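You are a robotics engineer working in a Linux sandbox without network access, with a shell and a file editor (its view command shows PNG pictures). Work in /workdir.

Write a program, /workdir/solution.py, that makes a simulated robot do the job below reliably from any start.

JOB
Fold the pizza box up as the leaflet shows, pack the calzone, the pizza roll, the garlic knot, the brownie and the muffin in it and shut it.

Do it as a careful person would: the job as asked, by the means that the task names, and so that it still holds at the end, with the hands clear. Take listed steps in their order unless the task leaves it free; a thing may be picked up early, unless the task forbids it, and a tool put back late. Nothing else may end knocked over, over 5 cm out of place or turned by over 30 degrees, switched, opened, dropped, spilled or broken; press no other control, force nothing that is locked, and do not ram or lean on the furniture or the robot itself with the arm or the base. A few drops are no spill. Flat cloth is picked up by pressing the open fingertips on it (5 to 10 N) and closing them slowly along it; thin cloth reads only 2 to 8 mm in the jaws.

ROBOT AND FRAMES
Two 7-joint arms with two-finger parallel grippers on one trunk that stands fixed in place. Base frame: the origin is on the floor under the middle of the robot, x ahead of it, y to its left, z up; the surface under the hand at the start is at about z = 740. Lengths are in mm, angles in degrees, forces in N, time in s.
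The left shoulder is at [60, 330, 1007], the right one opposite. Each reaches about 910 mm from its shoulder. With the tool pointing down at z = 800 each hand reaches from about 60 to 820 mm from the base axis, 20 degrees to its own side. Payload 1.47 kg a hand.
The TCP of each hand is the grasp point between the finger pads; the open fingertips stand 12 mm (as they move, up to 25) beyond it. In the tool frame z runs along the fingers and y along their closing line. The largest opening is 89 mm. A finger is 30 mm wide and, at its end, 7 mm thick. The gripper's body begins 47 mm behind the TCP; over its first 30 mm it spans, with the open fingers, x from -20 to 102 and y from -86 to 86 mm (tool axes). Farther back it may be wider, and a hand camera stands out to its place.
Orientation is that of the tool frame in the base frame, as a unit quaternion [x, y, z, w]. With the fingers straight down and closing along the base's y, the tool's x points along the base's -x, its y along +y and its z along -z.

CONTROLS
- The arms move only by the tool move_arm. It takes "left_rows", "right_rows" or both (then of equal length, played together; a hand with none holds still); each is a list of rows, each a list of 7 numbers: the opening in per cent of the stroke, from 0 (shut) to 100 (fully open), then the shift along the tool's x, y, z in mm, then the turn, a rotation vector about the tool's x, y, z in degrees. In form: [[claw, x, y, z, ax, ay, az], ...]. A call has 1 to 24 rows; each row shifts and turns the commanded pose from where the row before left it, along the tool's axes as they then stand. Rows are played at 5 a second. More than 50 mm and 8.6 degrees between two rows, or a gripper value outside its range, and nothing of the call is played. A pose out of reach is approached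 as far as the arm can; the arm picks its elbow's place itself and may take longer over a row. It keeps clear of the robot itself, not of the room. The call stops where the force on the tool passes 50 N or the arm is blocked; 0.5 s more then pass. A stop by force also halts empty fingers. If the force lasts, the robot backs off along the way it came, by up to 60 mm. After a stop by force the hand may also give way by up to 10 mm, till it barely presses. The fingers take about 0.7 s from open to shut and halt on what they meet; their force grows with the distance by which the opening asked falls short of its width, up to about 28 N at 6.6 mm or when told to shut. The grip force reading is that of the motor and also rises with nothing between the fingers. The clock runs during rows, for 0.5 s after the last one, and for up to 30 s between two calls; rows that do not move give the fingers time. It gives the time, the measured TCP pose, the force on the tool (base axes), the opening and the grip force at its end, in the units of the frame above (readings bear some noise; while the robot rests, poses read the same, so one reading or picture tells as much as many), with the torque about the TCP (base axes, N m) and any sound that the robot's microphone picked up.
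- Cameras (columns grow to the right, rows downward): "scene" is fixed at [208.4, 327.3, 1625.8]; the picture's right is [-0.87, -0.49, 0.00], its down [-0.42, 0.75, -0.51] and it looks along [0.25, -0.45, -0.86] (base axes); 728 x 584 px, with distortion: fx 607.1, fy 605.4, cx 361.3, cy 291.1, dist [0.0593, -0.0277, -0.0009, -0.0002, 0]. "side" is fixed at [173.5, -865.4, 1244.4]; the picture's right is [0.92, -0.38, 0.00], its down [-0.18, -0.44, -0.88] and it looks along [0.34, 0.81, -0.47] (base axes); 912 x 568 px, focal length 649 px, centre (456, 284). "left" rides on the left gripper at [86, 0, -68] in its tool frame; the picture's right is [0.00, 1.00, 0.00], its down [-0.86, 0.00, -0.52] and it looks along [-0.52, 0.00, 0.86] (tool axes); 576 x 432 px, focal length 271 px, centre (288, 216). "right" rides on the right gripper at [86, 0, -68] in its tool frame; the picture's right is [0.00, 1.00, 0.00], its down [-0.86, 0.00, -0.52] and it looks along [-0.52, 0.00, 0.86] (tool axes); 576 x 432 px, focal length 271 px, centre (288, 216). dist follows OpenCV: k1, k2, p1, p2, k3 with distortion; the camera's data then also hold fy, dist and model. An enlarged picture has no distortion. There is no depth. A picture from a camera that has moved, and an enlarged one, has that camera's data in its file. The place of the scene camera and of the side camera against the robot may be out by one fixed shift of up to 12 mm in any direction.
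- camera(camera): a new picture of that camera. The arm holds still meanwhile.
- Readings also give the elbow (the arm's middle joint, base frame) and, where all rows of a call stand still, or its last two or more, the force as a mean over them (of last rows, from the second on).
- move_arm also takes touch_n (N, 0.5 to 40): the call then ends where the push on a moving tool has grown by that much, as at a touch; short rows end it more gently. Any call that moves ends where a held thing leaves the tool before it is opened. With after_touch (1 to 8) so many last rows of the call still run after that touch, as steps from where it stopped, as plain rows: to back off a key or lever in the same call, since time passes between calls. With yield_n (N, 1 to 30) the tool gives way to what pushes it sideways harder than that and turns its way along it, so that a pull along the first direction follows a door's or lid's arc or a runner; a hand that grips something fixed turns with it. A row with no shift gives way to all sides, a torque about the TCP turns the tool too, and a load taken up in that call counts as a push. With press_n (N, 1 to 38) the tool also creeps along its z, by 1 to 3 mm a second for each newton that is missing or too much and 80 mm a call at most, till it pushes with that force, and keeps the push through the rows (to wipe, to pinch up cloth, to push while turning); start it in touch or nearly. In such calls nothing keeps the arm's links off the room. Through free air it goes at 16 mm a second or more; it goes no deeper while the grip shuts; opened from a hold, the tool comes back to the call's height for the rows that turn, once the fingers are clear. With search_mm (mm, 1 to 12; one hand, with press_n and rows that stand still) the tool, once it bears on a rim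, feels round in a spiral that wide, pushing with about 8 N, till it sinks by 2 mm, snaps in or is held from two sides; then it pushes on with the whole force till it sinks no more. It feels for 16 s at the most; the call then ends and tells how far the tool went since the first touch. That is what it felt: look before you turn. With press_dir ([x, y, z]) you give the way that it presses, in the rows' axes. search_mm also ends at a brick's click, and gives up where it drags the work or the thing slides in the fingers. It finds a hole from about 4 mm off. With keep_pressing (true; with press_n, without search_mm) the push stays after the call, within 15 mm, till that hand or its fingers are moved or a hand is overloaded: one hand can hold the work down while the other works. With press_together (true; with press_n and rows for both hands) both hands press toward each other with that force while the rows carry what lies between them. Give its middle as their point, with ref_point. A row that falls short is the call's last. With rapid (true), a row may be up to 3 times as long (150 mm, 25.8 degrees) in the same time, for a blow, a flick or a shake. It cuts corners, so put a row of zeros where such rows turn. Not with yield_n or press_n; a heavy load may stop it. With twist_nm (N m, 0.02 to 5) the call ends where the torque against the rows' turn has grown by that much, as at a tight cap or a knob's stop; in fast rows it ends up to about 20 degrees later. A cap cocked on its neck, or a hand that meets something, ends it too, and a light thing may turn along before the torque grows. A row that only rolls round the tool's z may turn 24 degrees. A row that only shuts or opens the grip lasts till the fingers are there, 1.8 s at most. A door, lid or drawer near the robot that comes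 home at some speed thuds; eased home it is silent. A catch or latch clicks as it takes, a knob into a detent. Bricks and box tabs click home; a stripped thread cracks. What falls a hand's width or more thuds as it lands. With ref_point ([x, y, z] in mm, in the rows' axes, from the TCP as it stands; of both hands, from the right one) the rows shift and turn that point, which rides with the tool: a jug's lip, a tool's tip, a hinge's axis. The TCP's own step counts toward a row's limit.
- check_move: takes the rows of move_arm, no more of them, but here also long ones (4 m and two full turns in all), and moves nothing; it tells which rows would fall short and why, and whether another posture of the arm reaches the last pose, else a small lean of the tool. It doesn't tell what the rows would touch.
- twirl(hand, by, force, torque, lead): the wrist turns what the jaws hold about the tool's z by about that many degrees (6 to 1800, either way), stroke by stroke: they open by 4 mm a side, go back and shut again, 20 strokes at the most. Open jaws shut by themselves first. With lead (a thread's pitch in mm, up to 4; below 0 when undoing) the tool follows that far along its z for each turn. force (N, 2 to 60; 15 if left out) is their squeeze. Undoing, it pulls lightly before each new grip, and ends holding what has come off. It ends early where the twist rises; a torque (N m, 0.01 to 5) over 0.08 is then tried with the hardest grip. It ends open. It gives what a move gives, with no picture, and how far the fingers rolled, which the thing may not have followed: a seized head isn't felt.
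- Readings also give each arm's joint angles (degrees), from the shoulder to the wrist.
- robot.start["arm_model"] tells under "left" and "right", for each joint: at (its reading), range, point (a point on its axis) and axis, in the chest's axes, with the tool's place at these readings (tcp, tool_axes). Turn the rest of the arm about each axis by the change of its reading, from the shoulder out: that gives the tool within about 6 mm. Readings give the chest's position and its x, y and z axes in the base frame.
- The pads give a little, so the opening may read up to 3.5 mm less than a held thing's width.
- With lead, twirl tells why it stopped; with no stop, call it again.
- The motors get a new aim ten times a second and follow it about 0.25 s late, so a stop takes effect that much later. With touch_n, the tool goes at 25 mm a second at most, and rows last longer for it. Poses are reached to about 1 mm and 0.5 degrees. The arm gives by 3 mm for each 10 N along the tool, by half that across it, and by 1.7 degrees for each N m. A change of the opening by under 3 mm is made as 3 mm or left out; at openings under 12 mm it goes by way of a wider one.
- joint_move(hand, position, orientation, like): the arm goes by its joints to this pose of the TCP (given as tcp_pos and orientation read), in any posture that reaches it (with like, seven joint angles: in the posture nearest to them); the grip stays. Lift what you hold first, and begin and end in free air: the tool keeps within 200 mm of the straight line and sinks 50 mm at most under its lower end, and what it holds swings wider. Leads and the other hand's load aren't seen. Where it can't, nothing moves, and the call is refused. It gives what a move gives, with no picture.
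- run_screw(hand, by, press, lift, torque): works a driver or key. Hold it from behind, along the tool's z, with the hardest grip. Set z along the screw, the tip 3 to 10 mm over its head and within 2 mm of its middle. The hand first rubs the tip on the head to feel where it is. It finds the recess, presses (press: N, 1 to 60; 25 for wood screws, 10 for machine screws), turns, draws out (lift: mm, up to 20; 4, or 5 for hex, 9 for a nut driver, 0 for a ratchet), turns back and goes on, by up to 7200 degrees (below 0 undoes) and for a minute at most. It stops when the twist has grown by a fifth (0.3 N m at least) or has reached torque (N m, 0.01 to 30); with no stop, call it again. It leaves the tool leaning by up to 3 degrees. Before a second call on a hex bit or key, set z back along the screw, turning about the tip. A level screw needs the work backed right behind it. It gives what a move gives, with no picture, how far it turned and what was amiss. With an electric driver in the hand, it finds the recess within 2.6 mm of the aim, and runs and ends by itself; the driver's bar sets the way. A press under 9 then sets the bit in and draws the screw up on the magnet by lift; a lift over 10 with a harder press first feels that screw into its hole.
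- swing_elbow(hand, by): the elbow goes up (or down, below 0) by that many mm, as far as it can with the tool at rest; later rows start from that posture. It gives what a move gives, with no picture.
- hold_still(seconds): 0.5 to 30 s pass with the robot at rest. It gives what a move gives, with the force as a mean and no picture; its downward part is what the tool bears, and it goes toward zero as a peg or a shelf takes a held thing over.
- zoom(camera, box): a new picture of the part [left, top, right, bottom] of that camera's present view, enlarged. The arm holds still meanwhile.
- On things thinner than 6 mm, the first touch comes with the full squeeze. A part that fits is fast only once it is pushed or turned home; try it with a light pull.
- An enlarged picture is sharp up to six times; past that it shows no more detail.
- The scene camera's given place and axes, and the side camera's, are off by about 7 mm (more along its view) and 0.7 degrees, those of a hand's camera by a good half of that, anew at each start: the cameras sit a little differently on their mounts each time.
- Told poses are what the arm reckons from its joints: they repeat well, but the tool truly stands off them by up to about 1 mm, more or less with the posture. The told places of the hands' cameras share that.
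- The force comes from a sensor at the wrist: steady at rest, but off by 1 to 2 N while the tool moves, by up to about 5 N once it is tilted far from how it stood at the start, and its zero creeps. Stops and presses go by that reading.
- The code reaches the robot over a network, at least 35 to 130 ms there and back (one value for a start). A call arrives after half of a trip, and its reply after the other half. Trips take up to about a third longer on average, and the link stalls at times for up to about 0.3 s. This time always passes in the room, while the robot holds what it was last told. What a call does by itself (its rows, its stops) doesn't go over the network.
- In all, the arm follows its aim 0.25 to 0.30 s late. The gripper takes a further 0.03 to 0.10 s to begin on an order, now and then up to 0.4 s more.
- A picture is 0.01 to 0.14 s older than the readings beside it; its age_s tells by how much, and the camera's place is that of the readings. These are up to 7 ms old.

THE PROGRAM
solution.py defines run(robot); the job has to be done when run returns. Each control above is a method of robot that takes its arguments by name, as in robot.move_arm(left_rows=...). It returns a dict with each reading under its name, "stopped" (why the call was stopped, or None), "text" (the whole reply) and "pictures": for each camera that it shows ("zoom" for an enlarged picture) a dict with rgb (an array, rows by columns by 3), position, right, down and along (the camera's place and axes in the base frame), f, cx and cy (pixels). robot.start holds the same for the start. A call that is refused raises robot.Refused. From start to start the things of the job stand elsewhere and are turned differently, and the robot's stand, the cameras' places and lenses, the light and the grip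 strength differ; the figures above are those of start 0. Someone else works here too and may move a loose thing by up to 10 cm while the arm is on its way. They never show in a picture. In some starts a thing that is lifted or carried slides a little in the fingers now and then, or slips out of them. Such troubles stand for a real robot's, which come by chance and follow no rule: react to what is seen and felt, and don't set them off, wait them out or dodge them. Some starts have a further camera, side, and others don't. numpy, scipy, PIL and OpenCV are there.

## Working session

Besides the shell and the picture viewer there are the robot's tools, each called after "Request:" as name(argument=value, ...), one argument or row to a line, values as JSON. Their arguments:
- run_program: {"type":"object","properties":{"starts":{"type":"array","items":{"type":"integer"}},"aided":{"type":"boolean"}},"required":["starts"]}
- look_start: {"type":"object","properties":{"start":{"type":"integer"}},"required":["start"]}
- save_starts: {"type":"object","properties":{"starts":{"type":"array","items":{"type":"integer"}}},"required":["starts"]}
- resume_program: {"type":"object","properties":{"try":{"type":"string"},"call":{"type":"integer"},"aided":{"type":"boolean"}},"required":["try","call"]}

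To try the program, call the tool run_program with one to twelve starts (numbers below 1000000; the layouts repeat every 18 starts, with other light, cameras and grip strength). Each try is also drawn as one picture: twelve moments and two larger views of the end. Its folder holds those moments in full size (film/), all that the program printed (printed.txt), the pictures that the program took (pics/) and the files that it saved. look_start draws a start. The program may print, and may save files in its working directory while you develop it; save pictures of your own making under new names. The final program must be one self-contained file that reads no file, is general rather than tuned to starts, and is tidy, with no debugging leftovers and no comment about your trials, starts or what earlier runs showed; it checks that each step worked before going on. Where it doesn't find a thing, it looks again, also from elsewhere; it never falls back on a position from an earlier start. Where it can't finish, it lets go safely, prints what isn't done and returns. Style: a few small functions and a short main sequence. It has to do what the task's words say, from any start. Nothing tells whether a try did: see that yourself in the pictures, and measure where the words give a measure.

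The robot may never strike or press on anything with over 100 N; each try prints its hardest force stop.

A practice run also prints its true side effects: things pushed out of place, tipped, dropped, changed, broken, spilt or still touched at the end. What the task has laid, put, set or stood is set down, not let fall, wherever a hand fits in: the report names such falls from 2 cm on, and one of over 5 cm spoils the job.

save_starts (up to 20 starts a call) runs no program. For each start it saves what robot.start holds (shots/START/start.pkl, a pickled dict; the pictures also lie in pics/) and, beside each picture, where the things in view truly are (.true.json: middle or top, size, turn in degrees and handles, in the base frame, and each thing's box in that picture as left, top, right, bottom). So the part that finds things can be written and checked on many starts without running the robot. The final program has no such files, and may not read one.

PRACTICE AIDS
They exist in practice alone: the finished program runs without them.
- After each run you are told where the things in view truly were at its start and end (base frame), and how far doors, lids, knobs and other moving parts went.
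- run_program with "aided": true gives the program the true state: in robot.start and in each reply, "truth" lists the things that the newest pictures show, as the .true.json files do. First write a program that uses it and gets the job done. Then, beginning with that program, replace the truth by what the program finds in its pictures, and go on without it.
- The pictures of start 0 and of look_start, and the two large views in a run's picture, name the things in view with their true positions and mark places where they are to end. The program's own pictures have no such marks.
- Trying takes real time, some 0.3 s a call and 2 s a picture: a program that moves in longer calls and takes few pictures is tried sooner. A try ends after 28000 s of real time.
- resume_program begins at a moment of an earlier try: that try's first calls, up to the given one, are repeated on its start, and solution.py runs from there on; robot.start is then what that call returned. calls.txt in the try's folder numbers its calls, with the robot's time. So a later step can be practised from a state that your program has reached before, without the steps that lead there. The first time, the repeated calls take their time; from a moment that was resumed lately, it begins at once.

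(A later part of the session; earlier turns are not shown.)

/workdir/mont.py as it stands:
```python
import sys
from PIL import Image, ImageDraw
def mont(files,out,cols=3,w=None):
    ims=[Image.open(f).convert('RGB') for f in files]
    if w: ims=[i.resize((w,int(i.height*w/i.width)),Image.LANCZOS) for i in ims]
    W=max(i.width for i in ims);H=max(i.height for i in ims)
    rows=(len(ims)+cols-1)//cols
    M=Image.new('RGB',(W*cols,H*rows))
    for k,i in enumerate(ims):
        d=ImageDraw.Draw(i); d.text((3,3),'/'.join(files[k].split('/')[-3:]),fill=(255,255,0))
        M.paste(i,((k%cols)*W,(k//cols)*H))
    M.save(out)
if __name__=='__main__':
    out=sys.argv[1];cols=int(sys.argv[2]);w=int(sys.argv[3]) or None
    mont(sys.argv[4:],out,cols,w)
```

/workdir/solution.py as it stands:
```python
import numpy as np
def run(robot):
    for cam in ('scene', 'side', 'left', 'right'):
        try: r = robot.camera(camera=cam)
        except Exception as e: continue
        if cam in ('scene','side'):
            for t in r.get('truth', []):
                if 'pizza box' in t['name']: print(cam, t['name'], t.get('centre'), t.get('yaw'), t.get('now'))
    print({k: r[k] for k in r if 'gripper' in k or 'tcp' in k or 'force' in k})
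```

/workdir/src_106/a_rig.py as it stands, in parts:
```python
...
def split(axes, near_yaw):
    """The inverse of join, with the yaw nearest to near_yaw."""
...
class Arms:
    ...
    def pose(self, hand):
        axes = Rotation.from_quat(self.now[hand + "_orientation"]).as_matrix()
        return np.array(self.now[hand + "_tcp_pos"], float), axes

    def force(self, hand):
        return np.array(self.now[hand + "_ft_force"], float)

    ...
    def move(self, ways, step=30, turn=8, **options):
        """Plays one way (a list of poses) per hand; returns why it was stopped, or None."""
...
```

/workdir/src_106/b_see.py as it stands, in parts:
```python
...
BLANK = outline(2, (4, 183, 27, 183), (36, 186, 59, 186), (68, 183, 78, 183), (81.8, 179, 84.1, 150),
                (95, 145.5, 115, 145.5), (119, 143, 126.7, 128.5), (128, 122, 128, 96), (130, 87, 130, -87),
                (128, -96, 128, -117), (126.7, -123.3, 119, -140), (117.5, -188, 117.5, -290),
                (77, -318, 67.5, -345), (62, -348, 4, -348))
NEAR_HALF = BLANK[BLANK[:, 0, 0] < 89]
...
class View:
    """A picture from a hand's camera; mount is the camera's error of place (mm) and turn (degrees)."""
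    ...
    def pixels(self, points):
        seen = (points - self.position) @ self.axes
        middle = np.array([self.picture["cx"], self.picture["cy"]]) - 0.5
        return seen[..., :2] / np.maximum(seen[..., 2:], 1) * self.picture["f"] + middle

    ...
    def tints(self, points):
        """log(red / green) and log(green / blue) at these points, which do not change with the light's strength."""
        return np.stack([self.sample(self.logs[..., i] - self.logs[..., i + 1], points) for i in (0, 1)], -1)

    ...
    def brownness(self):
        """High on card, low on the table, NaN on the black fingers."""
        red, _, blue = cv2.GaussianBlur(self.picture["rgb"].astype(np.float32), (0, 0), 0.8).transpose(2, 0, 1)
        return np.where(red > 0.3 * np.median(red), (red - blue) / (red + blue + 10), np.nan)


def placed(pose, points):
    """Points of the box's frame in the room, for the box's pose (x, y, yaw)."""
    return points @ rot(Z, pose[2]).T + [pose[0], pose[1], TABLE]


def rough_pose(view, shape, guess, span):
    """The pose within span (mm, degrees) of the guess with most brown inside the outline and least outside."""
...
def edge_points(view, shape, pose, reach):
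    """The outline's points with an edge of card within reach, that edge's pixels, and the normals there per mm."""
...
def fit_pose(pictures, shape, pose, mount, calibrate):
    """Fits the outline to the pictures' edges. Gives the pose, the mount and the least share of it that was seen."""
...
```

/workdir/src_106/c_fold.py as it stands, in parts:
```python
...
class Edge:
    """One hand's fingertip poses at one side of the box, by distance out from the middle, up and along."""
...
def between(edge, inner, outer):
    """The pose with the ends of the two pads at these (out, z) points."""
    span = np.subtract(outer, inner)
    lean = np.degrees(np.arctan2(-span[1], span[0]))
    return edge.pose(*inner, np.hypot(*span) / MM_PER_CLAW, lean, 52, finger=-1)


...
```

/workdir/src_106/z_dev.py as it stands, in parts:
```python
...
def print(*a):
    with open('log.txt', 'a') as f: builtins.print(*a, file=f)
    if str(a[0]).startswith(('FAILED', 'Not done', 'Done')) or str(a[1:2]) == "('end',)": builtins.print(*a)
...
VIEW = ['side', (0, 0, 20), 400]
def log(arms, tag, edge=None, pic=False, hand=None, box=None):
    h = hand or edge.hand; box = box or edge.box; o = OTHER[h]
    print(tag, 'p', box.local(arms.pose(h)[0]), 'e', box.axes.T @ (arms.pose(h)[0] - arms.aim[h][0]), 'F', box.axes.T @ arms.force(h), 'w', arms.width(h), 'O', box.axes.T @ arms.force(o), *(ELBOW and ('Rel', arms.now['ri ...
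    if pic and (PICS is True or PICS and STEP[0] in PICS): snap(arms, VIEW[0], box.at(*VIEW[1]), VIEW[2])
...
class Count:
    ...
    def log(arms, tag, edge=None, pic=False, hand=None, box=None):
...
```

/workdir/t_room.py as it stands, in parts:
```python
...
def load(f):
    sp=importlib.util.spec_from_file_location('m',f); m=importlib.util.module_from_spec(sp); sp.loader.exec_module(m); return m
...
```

Request:
resume_program(
  try="107_start221",
  call=114,
  aided=true,
)

```text
start 221: the program ran to its end; ended at 221 s after 4 calls; force stops 0; side effects: pizza box is still touched; pizza box inner is still touched; picture: runs/109_start221/film.png
truly, at the start (base frame, mm): pizza box middle [374.0, -173.0, 741.0], turned 171.0 degrees; calzone middle [301.0, 192.0, 764.0], turned -83.0 degrees; pizza box inside top [374.0, -175.0, 743.0], turned 171.0 degrees; pizza roll middle [402.0, 209.0, 763.0], turned -83.0 degrees; garlic knot middle [503.0, 222.0, 763.0], turned -83.0 degrees; brownie middle [361.0, 131.0, 763.0], turned -83.0 degrees; muffin middle [462.0, 144.0, 766.0], turned -83.0 degrees; pizza box left side middle [484.0, -191.0, 741.0], turned to 0.0 degrees (shut 90.0, open 0.0); dishtowel middle [677.0, 156.0, 768.0], its own corners [[634.0, 176.0, 741.0], [664.0, 237.0, 766.0], [632.0, 220.0, 768.0], [717.0, 38.0, 754.0]], 16% lying open; pizza box front wall middle [393.0, -59.0, 741.0], turned to -0.0 degrees (shut 90.0, open 0.0); pizza box left front ear middle [503.0, -75.0, 741.0], turned to -0.0 degrees (shut 90.0, open 0.0); pizza box left back ear middle [465.0, -304.0, 741.0], turned to 0.0 degrees (shut 90.0, open 0.0); pizza box back wall middle [356.0, -287.0, 741.0], turned to -0.0 degrees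 (shut 90.0, open 0.0); pizza box wall top middle [397.0, -34.0, 741.0], turned to 0.0 degrees (shut 90.0, open 0.0); pizza box inner wall middle [401.0, -10.0, 741.0], turned to 0.0 degrees (shut 90.0, open 0.0); pizza box right side middle [265.0, -155.0, 741.0], turned to 0.0 degrees (shut 90.0, open 0.0)
truly, at the end (base frame, mm): pizza box middle [432.0, -159.0, 741.0], turned 176.0 degrees; calzone middle [301.0, 192.0, 764.0], turned -83.0 degrees; pizza box inside top [432.0, -161.0, 743.0], turned 176.0 degrees; pizza roll middle [402.0, 209.0, 763.0], turned -83.0 degrees; garlic knot middle [503.0, 222.0, 763.0], turned -83.0 degrees; brownie middle [361.0, 131.0, 763.0], turned -83.0 degrees; muffin middle [462.0, 144.0, 766.0], turned -83.0 degrees; pizza box inner wall middle [441.0, -19.0, 777.0], turned to 66.6 degrees (shut 90.0, open 0.0); pizza box wall top middle [441.0, -21.0, 754.0], turned to 12.0 degrees (shut 90.0, open 0.0); pizza box front wall middle [439.0, -44.0, 747.0], turned to 15.3 degrees (shut 90.0, open 0.0); pizza box back wall middle [424.0, -275.0, 741.0], turned to 0.2 degrees (shut 90.0, open 0.0); pizza box right back ear middle [357.0, -244.0, 767.0], turned to 92.2 degrees (shut 90.0, open 0.0); pizza box right front ear middle [371.0, -60.0, 768.0], turned to 81.0 degrees (shut 90.0, open 0.0); pizza box left front ear middle [505.0, -69.0, 768.0], turned to 81.4 degrees (shut 90.0, open 0.0); pizza box left back ear middle [495.0, -254.0, 768.0], turned to 90.3 degrees (shut 90.0, open 0.0); pizza box right side middle [339.0, -153.0, 763.0], turned to 78.8 degrees (shut 90.0, open 0.0)
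truly, parts that move: pizza box left side turns from 90 (shut) to 0 (open) degrees: 0 at the start, 0 to 134.5 on the way, 77.8 at the end; pizza box front wall turns from 90 (shut) to 0 (open) degrees: -0 at the start, -0.3 to 43.5 on the way, 15.3 at the end; pizza box left front ear turns from 90 (shut) to 0 (open) degrees: -0 at the start, -0.7 to 157.4 on the way, 81.4 at the end; pizza box left back ear turns from 90 (shut) to 0 (open) degrees: 0 at the start, -0.7 to 158.2 on the way, 90.3 at the end; pizza box back wall turns from 90 (shut) to 0 (open) degrees: -0 at the start, -0 to 0.4 on the way, 0.2 at the end; pizza box wall top turns from 90 (shut) to 0 (open) degrees: 0 at the start, 0 to 26.6 on the way, 12 at the end; pizza box inner wall turns from 90 (shut) to 0 (open) degrees: 0 at the start, -3.5 to 106 on the way, 66.6 at the end; pizza box right side turns from 90 (shut) to 0 (open) degrees: 0 at the start, 0 to 136.5 on the way, 78.8 at the end
scene pizza box [432.0, -159.0, 741.0] 176.0 None
scene pizza box inside None 176.0 None
scene pizza box inner wall [441.0, -19.0, 777.0] None 66.7
scene pizza box wall top [441.0, -21.0, 754.0] None 12.0
scene pizza box front wall [439.0, -44.0, 747.0] None 15.3
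scene pizza box back wall [424.0, -275.0, 741.0] None 0.2
scene pizza box right back ear [357.0, -244.0, 767.0] None 92.2
scene pizza box right front ear [371.0, -60.0, 768.0] None 81.0
scene pizza box left front ear [505.0, -69.0, 768.0] None 81.4
scene pizza box left back ear [495.0, -254.0, 768.0] None 90.3
scene pizza box right side [339.0, -153.0, 763.0] None 78.8
side pizza box [432.0, -159.0, 741.0] 176.0 None
side pizza box inside None 176.0 None
side pizza box inner wall [441.0, -19.0, 777.0] None 66.6
side pizza box wall top [441.0, -21.0, 754.0] None 12.0
side pizza box front wall [439.0, -44.0, 747.0] None 15.3
side pizza box back wall [424.0, -275.0, 741.0] None 0.2
side pizza box right back ear [357.0, -244.0, 767.0] None 92.2
side pizza box right front ear [371.0, -60.0, 768.0] None 81.0
side pizza box left front ear [505.0, -69.0, 768.0] None 81.4
side pizza box left back ear [495.0, -254.0, 768.0] None 90.3
side pizza box right side [339.0, -153.0, 763.0] None 78.8
{}
```

```bash
cd /workdir && cat > probe.py <<'E'
import numpy as np
def run(robot):
    s = robot.start
    print({k: s[k] for k in s if 'gripper' in k or 'tcp' in k or 'force' in k or 'orient' in k})
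    for cam in ('left', 'right', 'side', 'scene'):
        try: r = robot.camera(camera=cam)
        except Exception as e: continue
        if cam in ('side', 'scene'):
            p = r['pictures'][cam]; H, W = p['rgb'].shape[:2]; d = np.array([440, -20, 770.]) - p['position']; z = d @ np.array(p['along'])
            c = np.array([p['cx'] + p['f'] * (d @ np.array(p['right'])) / z, p['cy'] + p['f'] * (d @ np.array(p['down'])) / z])
            w = 300 * p['f'] / np.linalg.norm(d) / 2; h = w * H / W
            robot.zoom(camera=cam, box=[int(c[0] - w), int(c[1] - h), int(c[0] + w), int(c[1] + h)])
E
cp probe.py solution.py
```

```text
(no output)
```

Request:
resume_program(
  try="107_start221",
  call=115,
  aided=true,
)

```text
start 221: the program ran to its end; ended at 225 s after 6 calls; force stops 0; side effects: pizza box is still touched; pizza box inner is still touched; picture: runs/110_start221/film.png
truly, at the start (base frame, mm): pizza box middle [374.0, -173.0, 741.0], turned 171.0 degrees; calzone middle [301.0, 192.0, 764.0], turned -83.0 degrees; pizza box inside top [374.0, -175.0, 743.0], turned 171.0 degrees; pizza roll middle [402.0, 209.0, 763.0], turned -83.0 degrees; garlic knot middle [503.0, 222.0, 763.0], turned -83.0 degrees; brownie middle [361.0, 131.0, 763.0], turned -83.0 degrees; muffin middle [462.0, 144.0, 766.0], turned -83.0 degrees; pizza box left side middle [484.0, -191.0, 741.0], turned to 0.0 degrees (shut 90.0, open 0.0); dishtowel middle [677.0, 156.0, 768.0], its own corners [[634.0, 176.0, 741.0], [664.0, 237.0, 766.0], [632.0, 220.0, 768.0], [717.0, 38.0, 754.0]], 16% lying open; pizza box front wall middle [393.0, -59.0, 741.0], turned to -0.0 degrees (shut 90.0, open 0.0); pizza box left front ear middle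 [503.0, -75.0, 741.0], turned to -0.0 degrees (shut 90.0, open 0.0); pizza box left back ear middle [465.0, -304.0, 741.0], turned to 0.0 degrees (shut 90.0, open 0.0); pizza box back wall middle [356.0, -287.0, 741.0], turned to -0.0 degrees (shut 90.0, open 0.0); pizza box wall top middle [397.0, -34.0, 741.0], turned to 0.0 degrees (shut 90.0, open 0.0); pizza box inner wall middle [401.0, -10.0, 741.0], turned to 0.0 degrees (shut 90.0, open 0.0); pizza box right side middle [265.0, -155.0, 741.0], turned to 0.0 degrees (shut 90.0, open 0.0)
truly, at the end (base frame, mm): pizza box middle [432.0, -159.0, 741.0], turned 176.0 degrees; calzone middle [301.0, 192.0, 764.0], turned -83.0 degrees; pizza box inside top [432.0, -161.0, 743.0], turned 176.0 degrees; pizza roll middle [402.0, 209.0, 763.0], turned -83.0 degrees; garlic knot middle [503.0, 222.0, 763.0], turned -83.0 degrees; brownie middle [361.0, 131.0, 763.0], turned -83.0 degrees; muffin middle [462.0, 144.0, 766.0], turned -83.0 degrees; pizza box inner wall middle [441.0, -14.0, 774.0], turned to 60.8 degrees (shut 90.0, open 0.0); pizza box back wall middle [424.0, -275.0, 741.0], turned to 0.2 degrees (shut 90.0, open 0.0); pizza box wall top middle [441.0, -20.0, 752.0], turned to 9.6 degrees (shut 90.0, open 0.0); pizza box right back ear middle [357.0, -244.0, 767.0], turned to 92.2 degrees (shut 90.0, open 0.0); pizza box left front ear middle [505.0, -69.0, 768.0], turned to 81.4 degrees (shut 90.0, open 0.0); pizza box left back ear middle [495.0, -254.0, 768.0], turned to 90.3 degrees (shut 90.0, open 0.0); pizza box front wall middle [439.0, -44.0, 746.0], turned to 12.1 degrees (shut 90.0, open 0.0); pizza box right side middle [339.0, -153.0, 763.0], turned to 78.8 degrees (shut 90.0, open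 0.0); pizza box left side middle [525.0, -165.0, 763.0], turned to 77.7 degrees (shut 90.0, open 0.0)
truly, parts that move: pizza box left side turns from 90 (shut) to 0 (open) degrees: 0 at the start, 0 to 77.7 on the way, 77.7 at the end; pizza box front wall turns from 90 (shut) to 0 (open) degrees: -0 at the start, -0 to 15.3 on the way, 12.1 at the end; pizza box left front ear turns from 90 (shut) to 0 (open) degrees: -0 at the start, -0 to 81.4 on the way, 81.4 at the end; pizza box left back ear turns from 90 (shut) to 0 (open) degrees: 0 at the start, 0 to 90.3 on the way, 90.3 at the end; pizza box back wall turns from 90 (shut) to 0 (open) degrees: -0 at the start, -0 to 0.2 on the way, 0.2 at the end; pizza box wall top turns from 90 (shut) to 0 (open) degrees: 0 at the start, 0 to 12 on the way, 9.6 at the end; pizza box inner wall turns from 90 (shut) to 0 (open) degrees: 0 at the start, 0 to 66.7 on the way, 60.8 at the end; pizza box right side turns from 90 (shut) to 0 (open) degrees: 0 at the start, 0 to 78.8 on the way, 78.8 at the end
{'left_tcp_pos': [494.5, 13.8, 780.4], 'left_orientation': [0.948, -0.039, -0.015, 0.316], 'left_ft_force': [0.5, 0.9, -2.0], 'left_gripper_width': 14.8, 'left_gripper_force': 0.0, 'right_tcp_pos': [422.9, -207.0, 757.1], 'right_orientation': [-0.673, 0.728, 0.082, 0.1], 'right_ft_force': [0.8, -1.1, 14.6], 'right_gripper_width': 90.0, 'right_gripper_force': 2.6}
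```

```bash
cd /workdir && ls runs/110_start221/pics; python3 mont.py v/a.png 2 760 $(ls runs/110_start221/pics/*.png | grep -E "left|zoom|right" | tail -4)
```

```text
147_left.json
147_left.png
148_right.json
148_right.png
149_side.json
149_side.png
150_zoom.json
150_zoom.png
151_scene.json
151_scene.png
152_zoom.json
152_zoom.png
```

View /workdir/v/a.png

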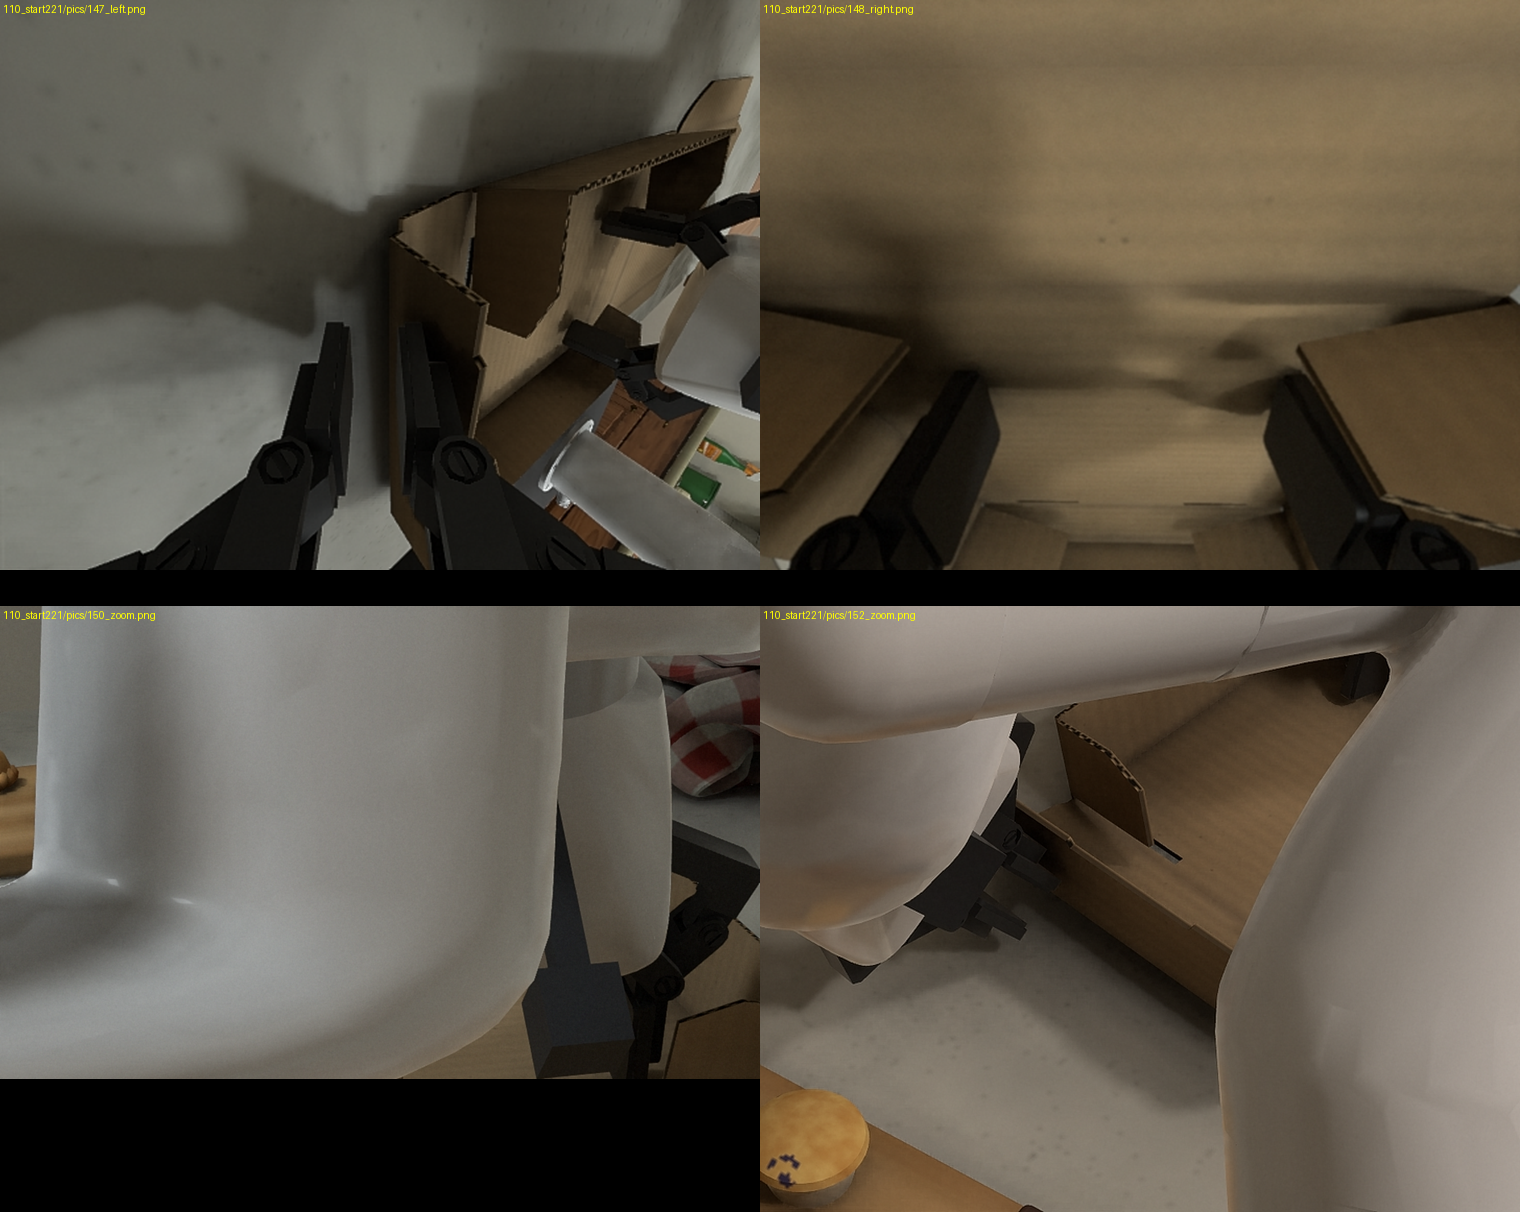

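```bash
cd /workdir && cat >> src/z_dev.py <<'E'
def adopt(arms, eye):
    position, axes = arms.pose('left')
    yaw = split(axes, 180)[2] - 180
    nominal = between(Edge(Box((0, 0), yaw), 'left', Y, 180), (156, 28), (168, 19))[0]
    eye.box = Box(position - nominal, yaw)
    edge = Edge(eye.box, 'left', Y, 180); edge.floor = position[2] - nominal[2]
    print('box', eye.box.centre, yaw, 'floor', edge.floor)
    return edge
def steproll(arms, eye):
    edge = adopt(arms, eye); VIEW[0] = 'left'
    for i, p in enumerate(np.linspace(((156, 28), (168, 19)), ((132, 36), (142, 24)), 7)[1:]):
        if arms.move({'left': [between(edge, *p)]}, 8): break
        log(arms, 'leg', edge, True)
        if np.linalg.norm(arms.force('left')) > 25: break
    print(open('log.txt').read(), 'end')
E
./mk.py steproll
```

```text
(no output)
```

Request:
resume_program(
  try="107_start221",
  call=115,
  aided=true,
)

```text
start 221: the program ran to its end; ended at 231 s after 13 calls; force stops 0; side effects: pizza box is still touched; pizza box inner is still touched; picture: runs/111_start221/film.png
truly, at the start (base frame, mm): pizza box middle [374.0, -173.0, 741.0], turned 171.0 degrees; calzone middle [301.0, 192.0, 764.0], turned -83.0 degrees; pizza box inside top [374.0, -175.0, 743.0], turned 171.0 degrees; pizza roll middle [402.0, 209.0, 763.0], turned -83.0 degrees; garlic knot middle [503.0, 222.0, 763.0], turned -83.0 degrees; brownie middle [361.0, 131.0, 763.0], turned -83.0 degrees; muffin middle [462.0, 144.0, 766.0], turned -83.0 degrees; pizza box left side middle [484.0, -191.0, 741.0], turned to 0.0 degrees (shut 90.0, open 0.0); dishtowel middle [677.0, 156.0, 768.0], its own corners [[634.0, 176.0, 741.0], [664.0, 237.0, 766.0], [632.0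, 220.0, 768.0], [717.0, 38.0, 754.0]], 16% lying open; pizza box front wall middle [393.0, -59.0, 741.0], turned to -0.0 degrees (shut 90.0, open 0.0); pizza box left front ear middle [503.0, -75.0, 741.0], turned to -0.0 degrees (shut 90.0, open 0.0); pizza box left back ear middle [465.0, -304.0, 741.0], turned to 0.0 degrees (shut 90.0, open 0.0); pizza box back wall middle [356.0, -287.0, 741.0], turned to -0.0 degrees (shut 90.0, open 0.0); pizza box wall top middle [397.0, -34.0, 741.0], turned to 0.0 degrees (shut 90.0, open 0.0); pizza box inner wall middle [401.0, -10.0, 741.0], turned to 0.0 degrees (shut 90.0, open 0.0); pizza box right side middle [265.0, -155.0, 741.0], turned to 0.0 degrees (shut 90.0, open 0.0)
truly, at the end (base frame, mm): pizza box middle [432.0, -159.0, 741.0], turned 176.0 degrees; calzone middle [301.0, 192.0, 764.0], turned -83.0 degrees; pizza box inside top [432.0, -161.0, 743.0], turned 176.0 degrees; pizza roll middle [402.0, 209.0, 763.0], turned -83.0 degrees; garlic knot middle [503.0, 222.0, 763.0], turned -83.0 degrees; brownie middle [361.0, 131.0, 763.0], turned -83.0 degrees; muffin middle [462.0, 144.0, 766.0], turned -83.0 degrees; pizza box inner wall middle [440.0, -33.0, 781.0], turned to 85.1 degrees (shut 90.0, open 0.0); pizza box wall top middle [441.0, -23.0, 761.0], turned to 16.4 degrees (shut 90.0, open 0.0); pizza box left front ear middle [505.0, -69.0, 768.0], turned to 81.4 degrees (shut 90.0, open 0.0); pizza box back wall middle [424.0, -275.0, 741.0], turned to 0.2 degrees (shut 90.0, open 0.0); pizza box front wall middle [439.0, -45.0, 750.0], turned to 23.7 degrees (shut 90.0, open 0.0); pizza box right back ear middle [357.0, -244.0, 767.0], turned to 92.2 degrees (shut 90.0, open 0.0); pizza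 box left back ear middle [495.0, -254.0, 768.0], turned to 90.3 degrees (shut 90.0, open 0.0); pizza box right side middle [339.0, -153.0, 763.0], turned to 78.8 degrees (shut 90.0, open 0.0); pizza box left side middle [525.0, -165.0, 763.0], turned to 77.7 degrees (shut 90.0, open 0.0)
truly, parts that move: pizza box left side turns from 90 (shut) to 0 (open) degrees: 0 at the start, 0 to 77.7 on the way, 77.7 at the end; pizza box front wall turns from 90 (shut) to 0 (open) degrees: -0 at the start, -0 to 23.7 on the way, 23.7 at the end; pizza box left front ear turns from 90 (shut) to 0 (open) degrees: -0 at the start, -0 to 81.4 on the way, 81.4 at the end; pizza box left back ear turns from 90 (shut) to 0 (open) degrees: 0 at the start, 0 to 90.3 on the way, 90.3 at the end; pizza box back wall turns from 90 (shut) to 0 (open) degrees: -0 at the start, -0 to 0.2 on the way, 0.2 at the end; pizza box wall top turns from 90 (shut) to 0 (open) degrees: 0 at the start, 0 to 16.4 on the way, 16.4 at the end; pizza box inner wall turns from 90 (shut) to 0 (open) degrees: 0 at the start, 0 to 85.1 on the way, 85.1 at the end; pizza box right side turns from 90 (shut) to 0 (open) degrees: 0 at the start, 0 to 78.8 on the way, 78.8 at the end
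== steproll call 0 t 223.8
box [ 428.1 -158.4  740. ] -4.711552902985403 floor -3.149778856994203
leg p [ 53.5 172.3  44.2] e [ 1.5 -1.3  3.3] F [ 0.8  0.9 -1.2] w 14.8 O [ 0.5 -2.1 15.6]
     ([432.0, -159.0, 741.0], 176.0, 0) iw=63 wt=11 rbe=92 lfe=81 fw=14 lbe=90 rs=79 ls=78
leg p [ 53.  168.5  44.7] e [ 1.  -1.8  3.4] F [1.1 1.9 0. ] w 14.8 O [ 0.4 -1.9 15.3]
     ([432.0, -159.0, 741.0], 176.0, 0) iw=66 wt=12 rbe=92 lfe=81 fw=16 lbe=90 rs=79 ls=78
leg p [ 52.4 164.6  44.6] e [ 0.4 -2.2  2.9] F [-0.   1.6 -0.1] w 14.8 O [ 0.7 -2.1 15.4]
     ([432.0, -159.0, 741.0], 176.0, 0) iw=74 wt=14 lfe=81 rbe=92 fw=18 lbe=90 rs=79 ls=78
leg p [ 52.8 161.8  45.8] e [ 0.8 -1.5  3.7] F [0.5 2.3 0.2] w 14.8 O [ 0.6 -1.9 15. ]
     ([432.0, -159.0, 741.0], 176.0, 0) iw=76 wt=14 lfe=81 rbe=92 fw=21 lbe=90 rs=79 ls=78
leg p [ 52.8 158.7  45.6] e [ 0.8 -1.1  3.1] F [0.4 3.1 0.1] w 14.8 O [ 0.1 -2.  15.4]
     ([432.0, -159.0, 741.0], 176.0, 0) iw=82 wt=15 lfe=81 fw=22 rbe=92 lbe=90 rs=79 ls=78
leg p [ 52.8 154.7  46.5] e [ 0.8 -1.5  3.6] F [0.6 3.3 0.2] w 14.8 O [ 0.2 -2.  15.4]
     ([432.0, -159.0, 741.0], 176.0, 0) iw=85 wt=16 lfe=81 fw=24 rbe=92 lbe=90 rs=79 ls=78
 end
== end call 13 t 230.2
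```

```bash
cd /workdir && cat > solution.py <<'E'
def run(robot):
    print(robot.start['text'])
    robot.camera(camera='left')
E
```

```text
(no output)
```

Request:
resume_program(
  try="107_start221",
  call=116,
  aided=true,
)

```text
start 221: the program ran to its end; ended at 226 s after 1 calls; force stops 1, the hardest at 50 N; side effects: pizza box is still touched; pizza box inner is still touched; picture: runs/112_start221/film.png
truly, at the start (base frame, mm): pizza box middle [374.0, -173.0, 741.0], turned 171.0 degrees; calzone middle [301.0, 192.0, 764.0], turned -83.0 degrees; pizza box inside top [374.0, -175.0, 743.0], turned 171.0 degrees; pizza roll middle [402.0, 209.0, 763.0], turned -83.0 degrees; garlic knot middle [503.0, 222.0, 763.0], turned -83.0 degrees; brownie middle [361.0, 131.0, 763.0], turned -83.0 degrees; muffin middle [462.0, 144.0, 766.0], turned -83.0 degrees; pizza box left side middle [484.0, -191.0, 741.0], turned to 0.0 degrees (shut 90.0, open 0.0); dishtowel middle [677.0, 156.0, 768.0], its own corners [[634.0, 176.0, 741.0], [664.0, 237.0, 766.0], [632.0, 220.0, 768.0], [717.0, 38.0, 754.0]], 16% lying open; pizza box front wall middle [393.0, -59.0, 741.0], turned to -0.0 degrees (shut 90.0, open 0.0); pizza box left front ear middle [503.0, -75.0, 741.0], turned to -0.0 degrees (shut 90.0, open 0.0); pizza box left back ear middle [465.0, -304.0, 741.0], turned to 0.0 degrees (shut 90.0, open 0.0); pizza box back wall middle [356.0, -287.0, 741.0], turned to -0.0 degrees (shut 90.0, open 0.0); pizza box wall top middle [397.0, -34.0, 741.0], turned to 0.0 degrees (shut 90.0, open 0.0); pizza box inner wall middle [401.0, -10.0, 741.0], turned to 0.0 degrees (shut 90.0, open 0.0); pizza box right side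 middle [265.0, -155.0, 741.0], turned to 0.0 degrees (shut 90.0, open 0.0)
truly, at the end (base frame, mm): pizza box middle [432.0, -159.0, 741.0], turned 176.0 degrees; calzone middle [301.0, 192.0, 764.0], turned -83.0 degrees; pizza box inside top [431.0, -161.0, 743.0], turned 176.0 degrees; pizza roll middle [402.0, 209.0, 763.0], turned -83.0 degrees; garlic knot middle [503.0, 222.0, 763.0], turned -83.0 degrees; brownie middle [361.0, 131.0, 763.0], turned -83.0 degrees; muffin middle [462.0, 144.0, 766.0], turned -83.0 degrees; pizza box back wall middle [424.0, -275.0, 742.0], turned to 0.0 degrees (shut 90.0, open 0.0); pizza box inner wall middle [441.0, -14.0, 765.0], turned to 71.7 degrees (shut 90.0, open 0.0); pizza box right back ear middle [357.0, -244.0, 767.0], turned to 92.2 degrees (shut 90.0, open 0.0); pizza box wall top middle [441.0, -19.0, 743.0], turned to 11.4 degrees (shut 90.0, open 0.0); pizza box left front ear middle [505.0, -69.0, 768.0], turned to 81.4 degrees (shut 90.0, open 0.0); pizza box left back ear middle [495.0, -254.0, 768.0], turned to 90.3 degrees (shut 90.0, open 0.0); pizza box front wall middle [439.0, -44.0, 742.0], turned to 0.9 degrees (shut 90.0, open 0.0); pizza box right side middle [339.0, -153.0, 763.0], turned to 78.8 degrees (shut 90.0, open 0.0); pizza box left side middle [525.0, -166.0, 763.0], turned to 77.7 degrees (shut 90.0, open 0.0)
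truly, parts that move: pizza box left side turns from 90 (shut) to 0 (open) degrees: 0 at the start, 0 to 77.7 on the way, 77.7 at the end; pizza box front wall turns from 90 (shut) to 0 (open) degrees: -0 at the start, -0 to 15.3 on the way, 0.9 at the end; pizza box left front ear turns from 90 (shut) to 0 (open) degrees: -0 at the start, -0 to 81.4 on the way, 81.4 at the end; pizza box left back ear turns from 90 (shut) to 0 (open) degrees: 0 at the start, 0 to 90.3 on the way, 90.3 at the end; pizza box back wall turns from 90 (shut) to 0 (open) degrees: -0 at the start, -0 to 0.2 on the way, 0 at the end; pizza box wall top turns from 90 (shut) to 0 (open) degrees: 0 at the start, 0 to 12 on the way, 11.4 at the end; pizza box inner wall turns from 90 (shut) to 0 (open) degrees: 0 at the start, 0 to 71.7 on the way, 71.7 at the end; pizza box right side turns from 90 (shut) to 0 (open) degrees: 0 at the start, 0 to 78.8 on the way, 78.8 at the end
clock: 225.4
left_tcp_pos: [497.8, 10.3, 800.3]
left_orientation: [0.948, -0.04, -0.012, 0.316]
left_ft_force: [1.8, 0.7, 0.8]
left_ft_torque: [-0.11, 0.11, -0.06]
left_gripper_width: 14.8
left_gripper_force: 0.1
left_joint angles: [40.5, 24.7, -14.5, 119.9, 68.8, 42.9, -32.5]
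left_elbow: [196.9, 230.0, 1252.2]
right_tcp_pos: [423.0, -207.4, 757.9]
right_orientation: [-0.673, 0.728, 0.081, 0.098]
right_ft_force: [0.8, -1.3, 2.8]
right_ft_torque: [0.03, 0.11, 0.01]
right_gripper_width: 89.6
right_gripper_force: 1.4
right_joint angles: [-79.2, 83.5, 83.5, 144.1, -86.6, 67.0, 157.8]
right_elbow: [166.0, -607.1, 1034.0]
left joints allow a turn about the tool's z of: [140.0, -210.0]
chest position: [-0.0, -0.1, 1007.0]
chest axes: [[1.0, 0.0, 0.0], [0.0, 1.0, 0.0], [0.0, 0.0, 1.0]]
stops so far: 1, the hardest at 50 N
stopped in row 4 (left hand): the force on the tool passed its limit at 50 N (the readings are from after the stop); the commanded pose is now the measured one
```

```bash
cd /workdir; grep -l SHORT runs/{080,088,102,108}_*/log.txt | wc -l; grep -h SHORT runs/{072,080,088,102,108}_*/log.txt | cut -c1-80 | head; for s in 085_start184 087_start202 085_start185 087_start203 107_start221 107_start220; do ls runs/$s/pics/*_left.png | sed -n 5p; done > /tmp/l; python3 mont.py v/a.png 3 576 $(cat /tmp/l); python3 - <<'E'
import json,glob
for s in range(18):
    t=json.load(open(glob.glob(f'shots/{s}/pics/*scene.true.json')[0])) if glob.glob(f'shots/{s}/pics/*scene.true.json') else None
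    if t:
        t = t if isinstance(t,list) else t.get('things',t)
        b=[x for x in t if x['name']=='pizza box']
        print(s, b and (b[0]['centre'], b[0]['yaw']%360-180), end='; ')
E
```

```text
4
SHORT left [ 1.4  3.4 -2.4] 0.5851562798830878 [71.6, 34.3, -27.6, 108.7, 21.9, 
SHORT left [ 1.1  2.7 -2.8] 0.5155703439528886 [71.1, 34.6, -27.2, 108.2, 21.9, 
SHORT left [ 0.9  2.4 -2.6] 0.32621826809323057 [71.1, 29.3, -27.7, 107.3, 17.5,
SHORT left [ 1.   2.9 -2. ] 0.38340144242803137 [72.2, 29.5, -29.3, 107.4, 18.6,
0 ([493.0, -127.0, 741.0], -14.0); 1 ([458.0, -161.0, 741.0], -4.0); 2 ([448.0, -166.0, 741.0], -27.0); 3 ([438.0, -147.0, 741.0], -1.0); 4 ([351.0, -175.0, 741.0], 1.0); 5 ([374.0, -173.0, 741.0], -9.0); 6 ([459.0, -137.0, 741.0], -6.0); 7 ([450.0, -160.0, 741.0], -10.0); 8 ([516.0, -141.0, 741.0], -14.0); 9 ([476.0, -153.0, 741.0], -30.0); 10 ([467.0, -144.0, 741.0], -10.0); 11 ([474.0, -133.0, 741.0], -21.0); 12 ([486.0, -98.0, 741.0], -5.0); 13 ([430.0, -129.0, 741.0], 19.0); 14 ([438.0, -112.0, 741.0], -22.0); 15 ([364.0, -138.0, 741.0], -15.0); 16 ([397.0, -127.0, 741.0], -15.0); 17 ([379.0, -92.0, 741.0], 2.0); 
```

View /workdir/v/a.png

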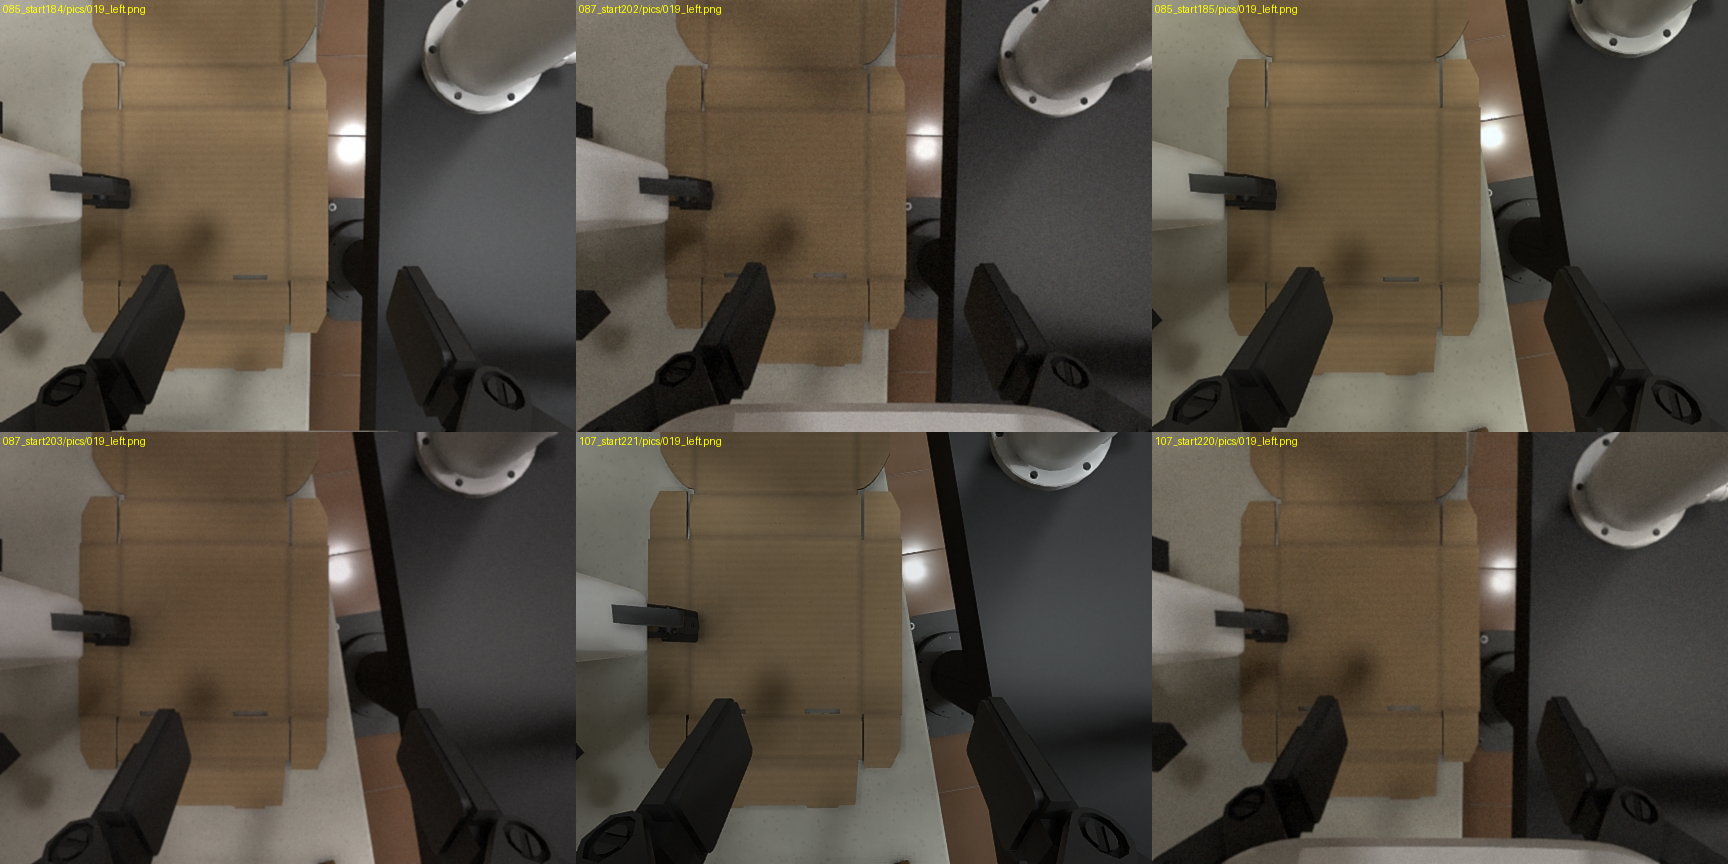

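```bash
cd /workdir && cat > ev7.py <<'E'
import sys, json, glob, numpy as np, cv2
from PIL import Image
from multiprocessing import Pool
exec(open('src/a_rig.py').read() + open('src/b_see.py').read())
TRUE = {}
for s in range(18):
    t = json.load(open(glob.glob(f'shots/{s}/pics/*scene.true.json')[0])); t = t if isinstance(t, list) else t.get('things', t)
    b = [x for x in t if x['name'] == 'pizza box'][0]; TRUE[s] = np.r_[b['centre'][:2], b['yaw'] % 360 - 180]
def load(f):
    j = json.load(open(f[:-4] + '.json')); p = {k: np.array(j[k]) if isinstance(j[k], list) else j[k] for k in j}
    p['rgb'] = np.array(Image.open(f).convert('RGB')); return p
old = View.brownness
def make(k, gain):
    def b(self):
        red, green, blue = cv2.GaussianBlur(self.picture["rgb"].astype(np.float32), (0, 0), 0.8).transpose(2, 0, 1)
        return np.where(red > 0.3 * np.median(red), gain * (np.log((green + 4) / (blue + 4)) - k * np.log((red + 4) / (green + 4))), np.nan)
    return b
def one(a):
    d, mode = a
    View.brownness = old if mode is None else make(*mode)
    s = int(d.split('start')[1]); fs = sorted(glob.glob(d + '/pics/*_left.png'))[1:]
    P = [load(f) for f in fs[:7]]
    pose = rough_pose(View(P[1], np.zeros(6)), BLANK, np.array([430, -130, 0]), (160, 45))
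    pose, mount, share = fit_pose(P[:3], BLANK, pose, np.zeros(6), True)
    out = [np.r_[pose - TRUE[s % 18], share]]
    for p, shape, guess, true in [(P[3], BLANK, pose, TRUE[s % 18])] + ([(q, NEAR_HALF, pose, np.array([345, -177, 0])) for q in P[4:7]] if s == 220 else [(P[4], NEAR_HALF, np.array([430, -155, -5.]), np.array([430, -155, -5.]))]):
        r = rough_pose(View(p, mount), shape, guess, (112, 15)); q, _, sh = fit_pose([p], shape, r, mount, False)
        out.append(np.r_[q - true, sh])
    return s, out
if __name__ == '__main__':
    np.set_printoptions(precision=2, suppress=True, linewidth=200)
    ds = sorted(sum([glob.glob(f'runs/{r}_start*') for r in ('085', '087', '090', '107')], []))
    base = None
    for mode in eval(sys.argv[1]):
        with Pool(8) as pool: R = dict(pool.map(one, [(d, mode) for d in ds]))
        print('mode', mode)
        for i, name in enumerate(('survey', 'find', 'home')):
            A = np.array([R[s][i] for s in R if s != 220 or i < 2])
            print(' ', name, 'mean', A.mean(0), 'sd', A.std(0), 'max', np.abs(A).max(0)[:3], 'min share %.2f' % A[:, 3].min())
        for s in (184, 202, 220): print('  ', s, *R[s][:2], *(R[s][2:] if s == 220 else ()))
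E
nproc; time python3 ev7.py "[None,(0,0.8),(0.3,1.0),(-0.3,0.7)]"
```

```text
2
mode None
  survey mean [-0.18  0.15 -0.05  0.63] sd [0.96 0.88 0.36 0.08] max [2.69 2.54 0.88] min share 0.38
  find mean [-1.2  -0.3  -0.04  0.56] sd [0.68 0.89 0.37 0.05] max [3.09 2.19 0.86] min share 0.33
  home mean [-0.31 -2.97 -0.04  0.55] sd [1.07 0.81 0.3  0.01] max [2.4  5.69 0.75] min share 0.53
   184 [ 0.86  0.55 -0.09  0.38] [-1.69 -1.3   0.01  0.43]
   202 [1.99 1.03 0.05 0.38] [-0.43 -0.58  0.21  0.44]
   220 [-0.13  1.15 -0.1   0.38] [-3.09 -0.77 -0.13  0.33] [-1.28 -0.59  0.32  0.29] [-3.77 -0.18 -0.33  0.23] [-4.86 -0.72  0.2   0.23]
mode (0, 0.8)
  survey mean [-0.18  0.14 -0.05  0.63] sd [0.92 0.87 0.36 0.08] max [2.6  2.52 0.88] min share 0.38
  find mean [-1.11 -0.26 -0.05  0.56] sd [0.67 0.89 0.37 0.04] max [2.85 2.13 0.88] min share 0.36
  home mean [-0.23 -2.92 -0.04  0.55] sd [1.08 0.8  0.3  0.01] max [2.54 5.62 0.76] min share 0.53
   184 [ 0.73  0.4  -0.1   0.38] [-1.65 -1.37  0.01  0.44]
   202 [1.87 0.92 0.05 0.38] [-0.41 -0.56  0.22  0.45]
   220 [-0.24  1.12 -0.08  0.4 ] [-2.85 -0.69 -0.1   0.36] [-1.25 -0.45  0.31  0.3 ] [-2.16  0.01  0.17  0.26] [-3.02 -0.77  0.02  0.25]
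mode (0.3, 1.0)
  survey mean [-0.18  0.13 -0.05  0.63] sd [0.9  0.86 0.36 0.08] max [2.56 2.52 0.88] min share 0.39
  find mean [-1.07 -0.25 -0.05  0.56] sd [0.66 0.89 0.37 0.04] max [2.72 2.11 0.89] min share 0.37
  home mean [-0.19 -2.9  -0.04  0.55] sd [1.08 0.79 0.3  0.01] max [2.66 5.58 0.78] min share 0.53
   184 [ 0.65  0.28 -0.1   0.4 ] [-1.71 -1.46 -0.    0.45]
   202 [1.8  0.85 0.05 0.41] [-0.39 -0.6   0.23  0.45]
   220 [-0.3   1.05 -0.08  0.39] [-2.72 -0.72 -0.08  0.37] [-1.25 -0.48  0.29  0.33] [-1.97 -0.07  0.29  0.28] [-2.79 -0.84  0.06  0.28]
mode (-0.3, 0.7)
  survey mean [-0.18  0.15 -0.05  0.63] sd [0.93 0.87 0.36 0.08] max [2.62 2.53 0.88] min share 0.38
  find mean [-1.14 -0.27 -0.04  0.56] sd [0.67 0.89 0.37 0.04] max [2.92 2.14 0.87] min share 0.35
  home mean [-0.26 -2.93 -0.04  0.55] sd [1.07 0.8  0.3  0.01] max [2.45 5.64 0.76] min share 0.53
   184 [ 0.78  0.47 -0.09  0.38] [-1.61 -1.31  0.03  0.44]
   202 [1.92 0.99 0.05 0.38] [-0.36 -0.5   0.22  0.44]
   220 [-0.2   1.13 -0.08  0.4 ] [-2.92 -0.72 -0.1   0.35] [-1.26 -0.49  0.32  0.3 ] [-2.3  -0.01  0.12  0.23] [-4.68 -0.71  0.22  0.23]
real	3m0.452s
user	5m28.066s
sys	0m27.601s
```

```bash
cd /workdir && cat > /tmp/vis.py <<'E'
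import sys; sys.argv=['x']
exec(open('ev7.py').read().split("if __name__")[0])
fs = sorted(glob.glob('runs/107_start220/pics/*_left.png'))[1:]; P = [load(f) for f in fs]
mount = np.array([-1.6, .7, -5.5, 0, -.1, 0]); rows = []
for mode in ((0.3, 1.0), (1.0, 1.0)):
    View.brownness = make(*mode); ims = []
    for p, shape, pose in ((P[1], BLANK, np.array([351, -174, 1.])), (P[3], BLANK, np.array([350, -175, 1.])), (P[4], NEAR_HALF, np.array([345, -177, 0.]))):
        v = View(p, mount); f = v.brownness(); im = cv2.cvtColor(np.clip((np.nan_to_num(f, nan=-1) + 0.15) * 400, 0, 255).astype(np.uint8), cv2.COLOR_GRAY2RGB)
        for q in v.pixels(placed(pose, shape[:, 0])): cv2.circle(im, tuple(map(int, q)), 1, (0, 0, 255), -1)
        for q in edge_points(v, shape, pose, 4)[1]: cv2.circle(im, tuple(map(int, q)), 2, (255, 0, 0), -1)
        ims.append(im)
    rows.append(np.hstack(ims))
Image.fromarray(np.vstack(rows)).save('v/a.png')
v = View(P[3], mount); pose = np.array([350, -175, 1.])
for name, pt in (('card', (-100, -30, 2)), ('floor', (-142, -120, 2)), ('floor2', (-140, 160, 2)), ('table', (0, 200, 0))): print(name, v.tints(placed(pose, np.array([pt], float))))
E
python3 /tmp/vis.py
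```

```text
card [[0.21627605 0.3266762 ]]
floor [[0.27118766 0.2525057 ]]
floor2 [[0.2858492  0.30205122]]
table [[0.04830195 0.10075448]]
```

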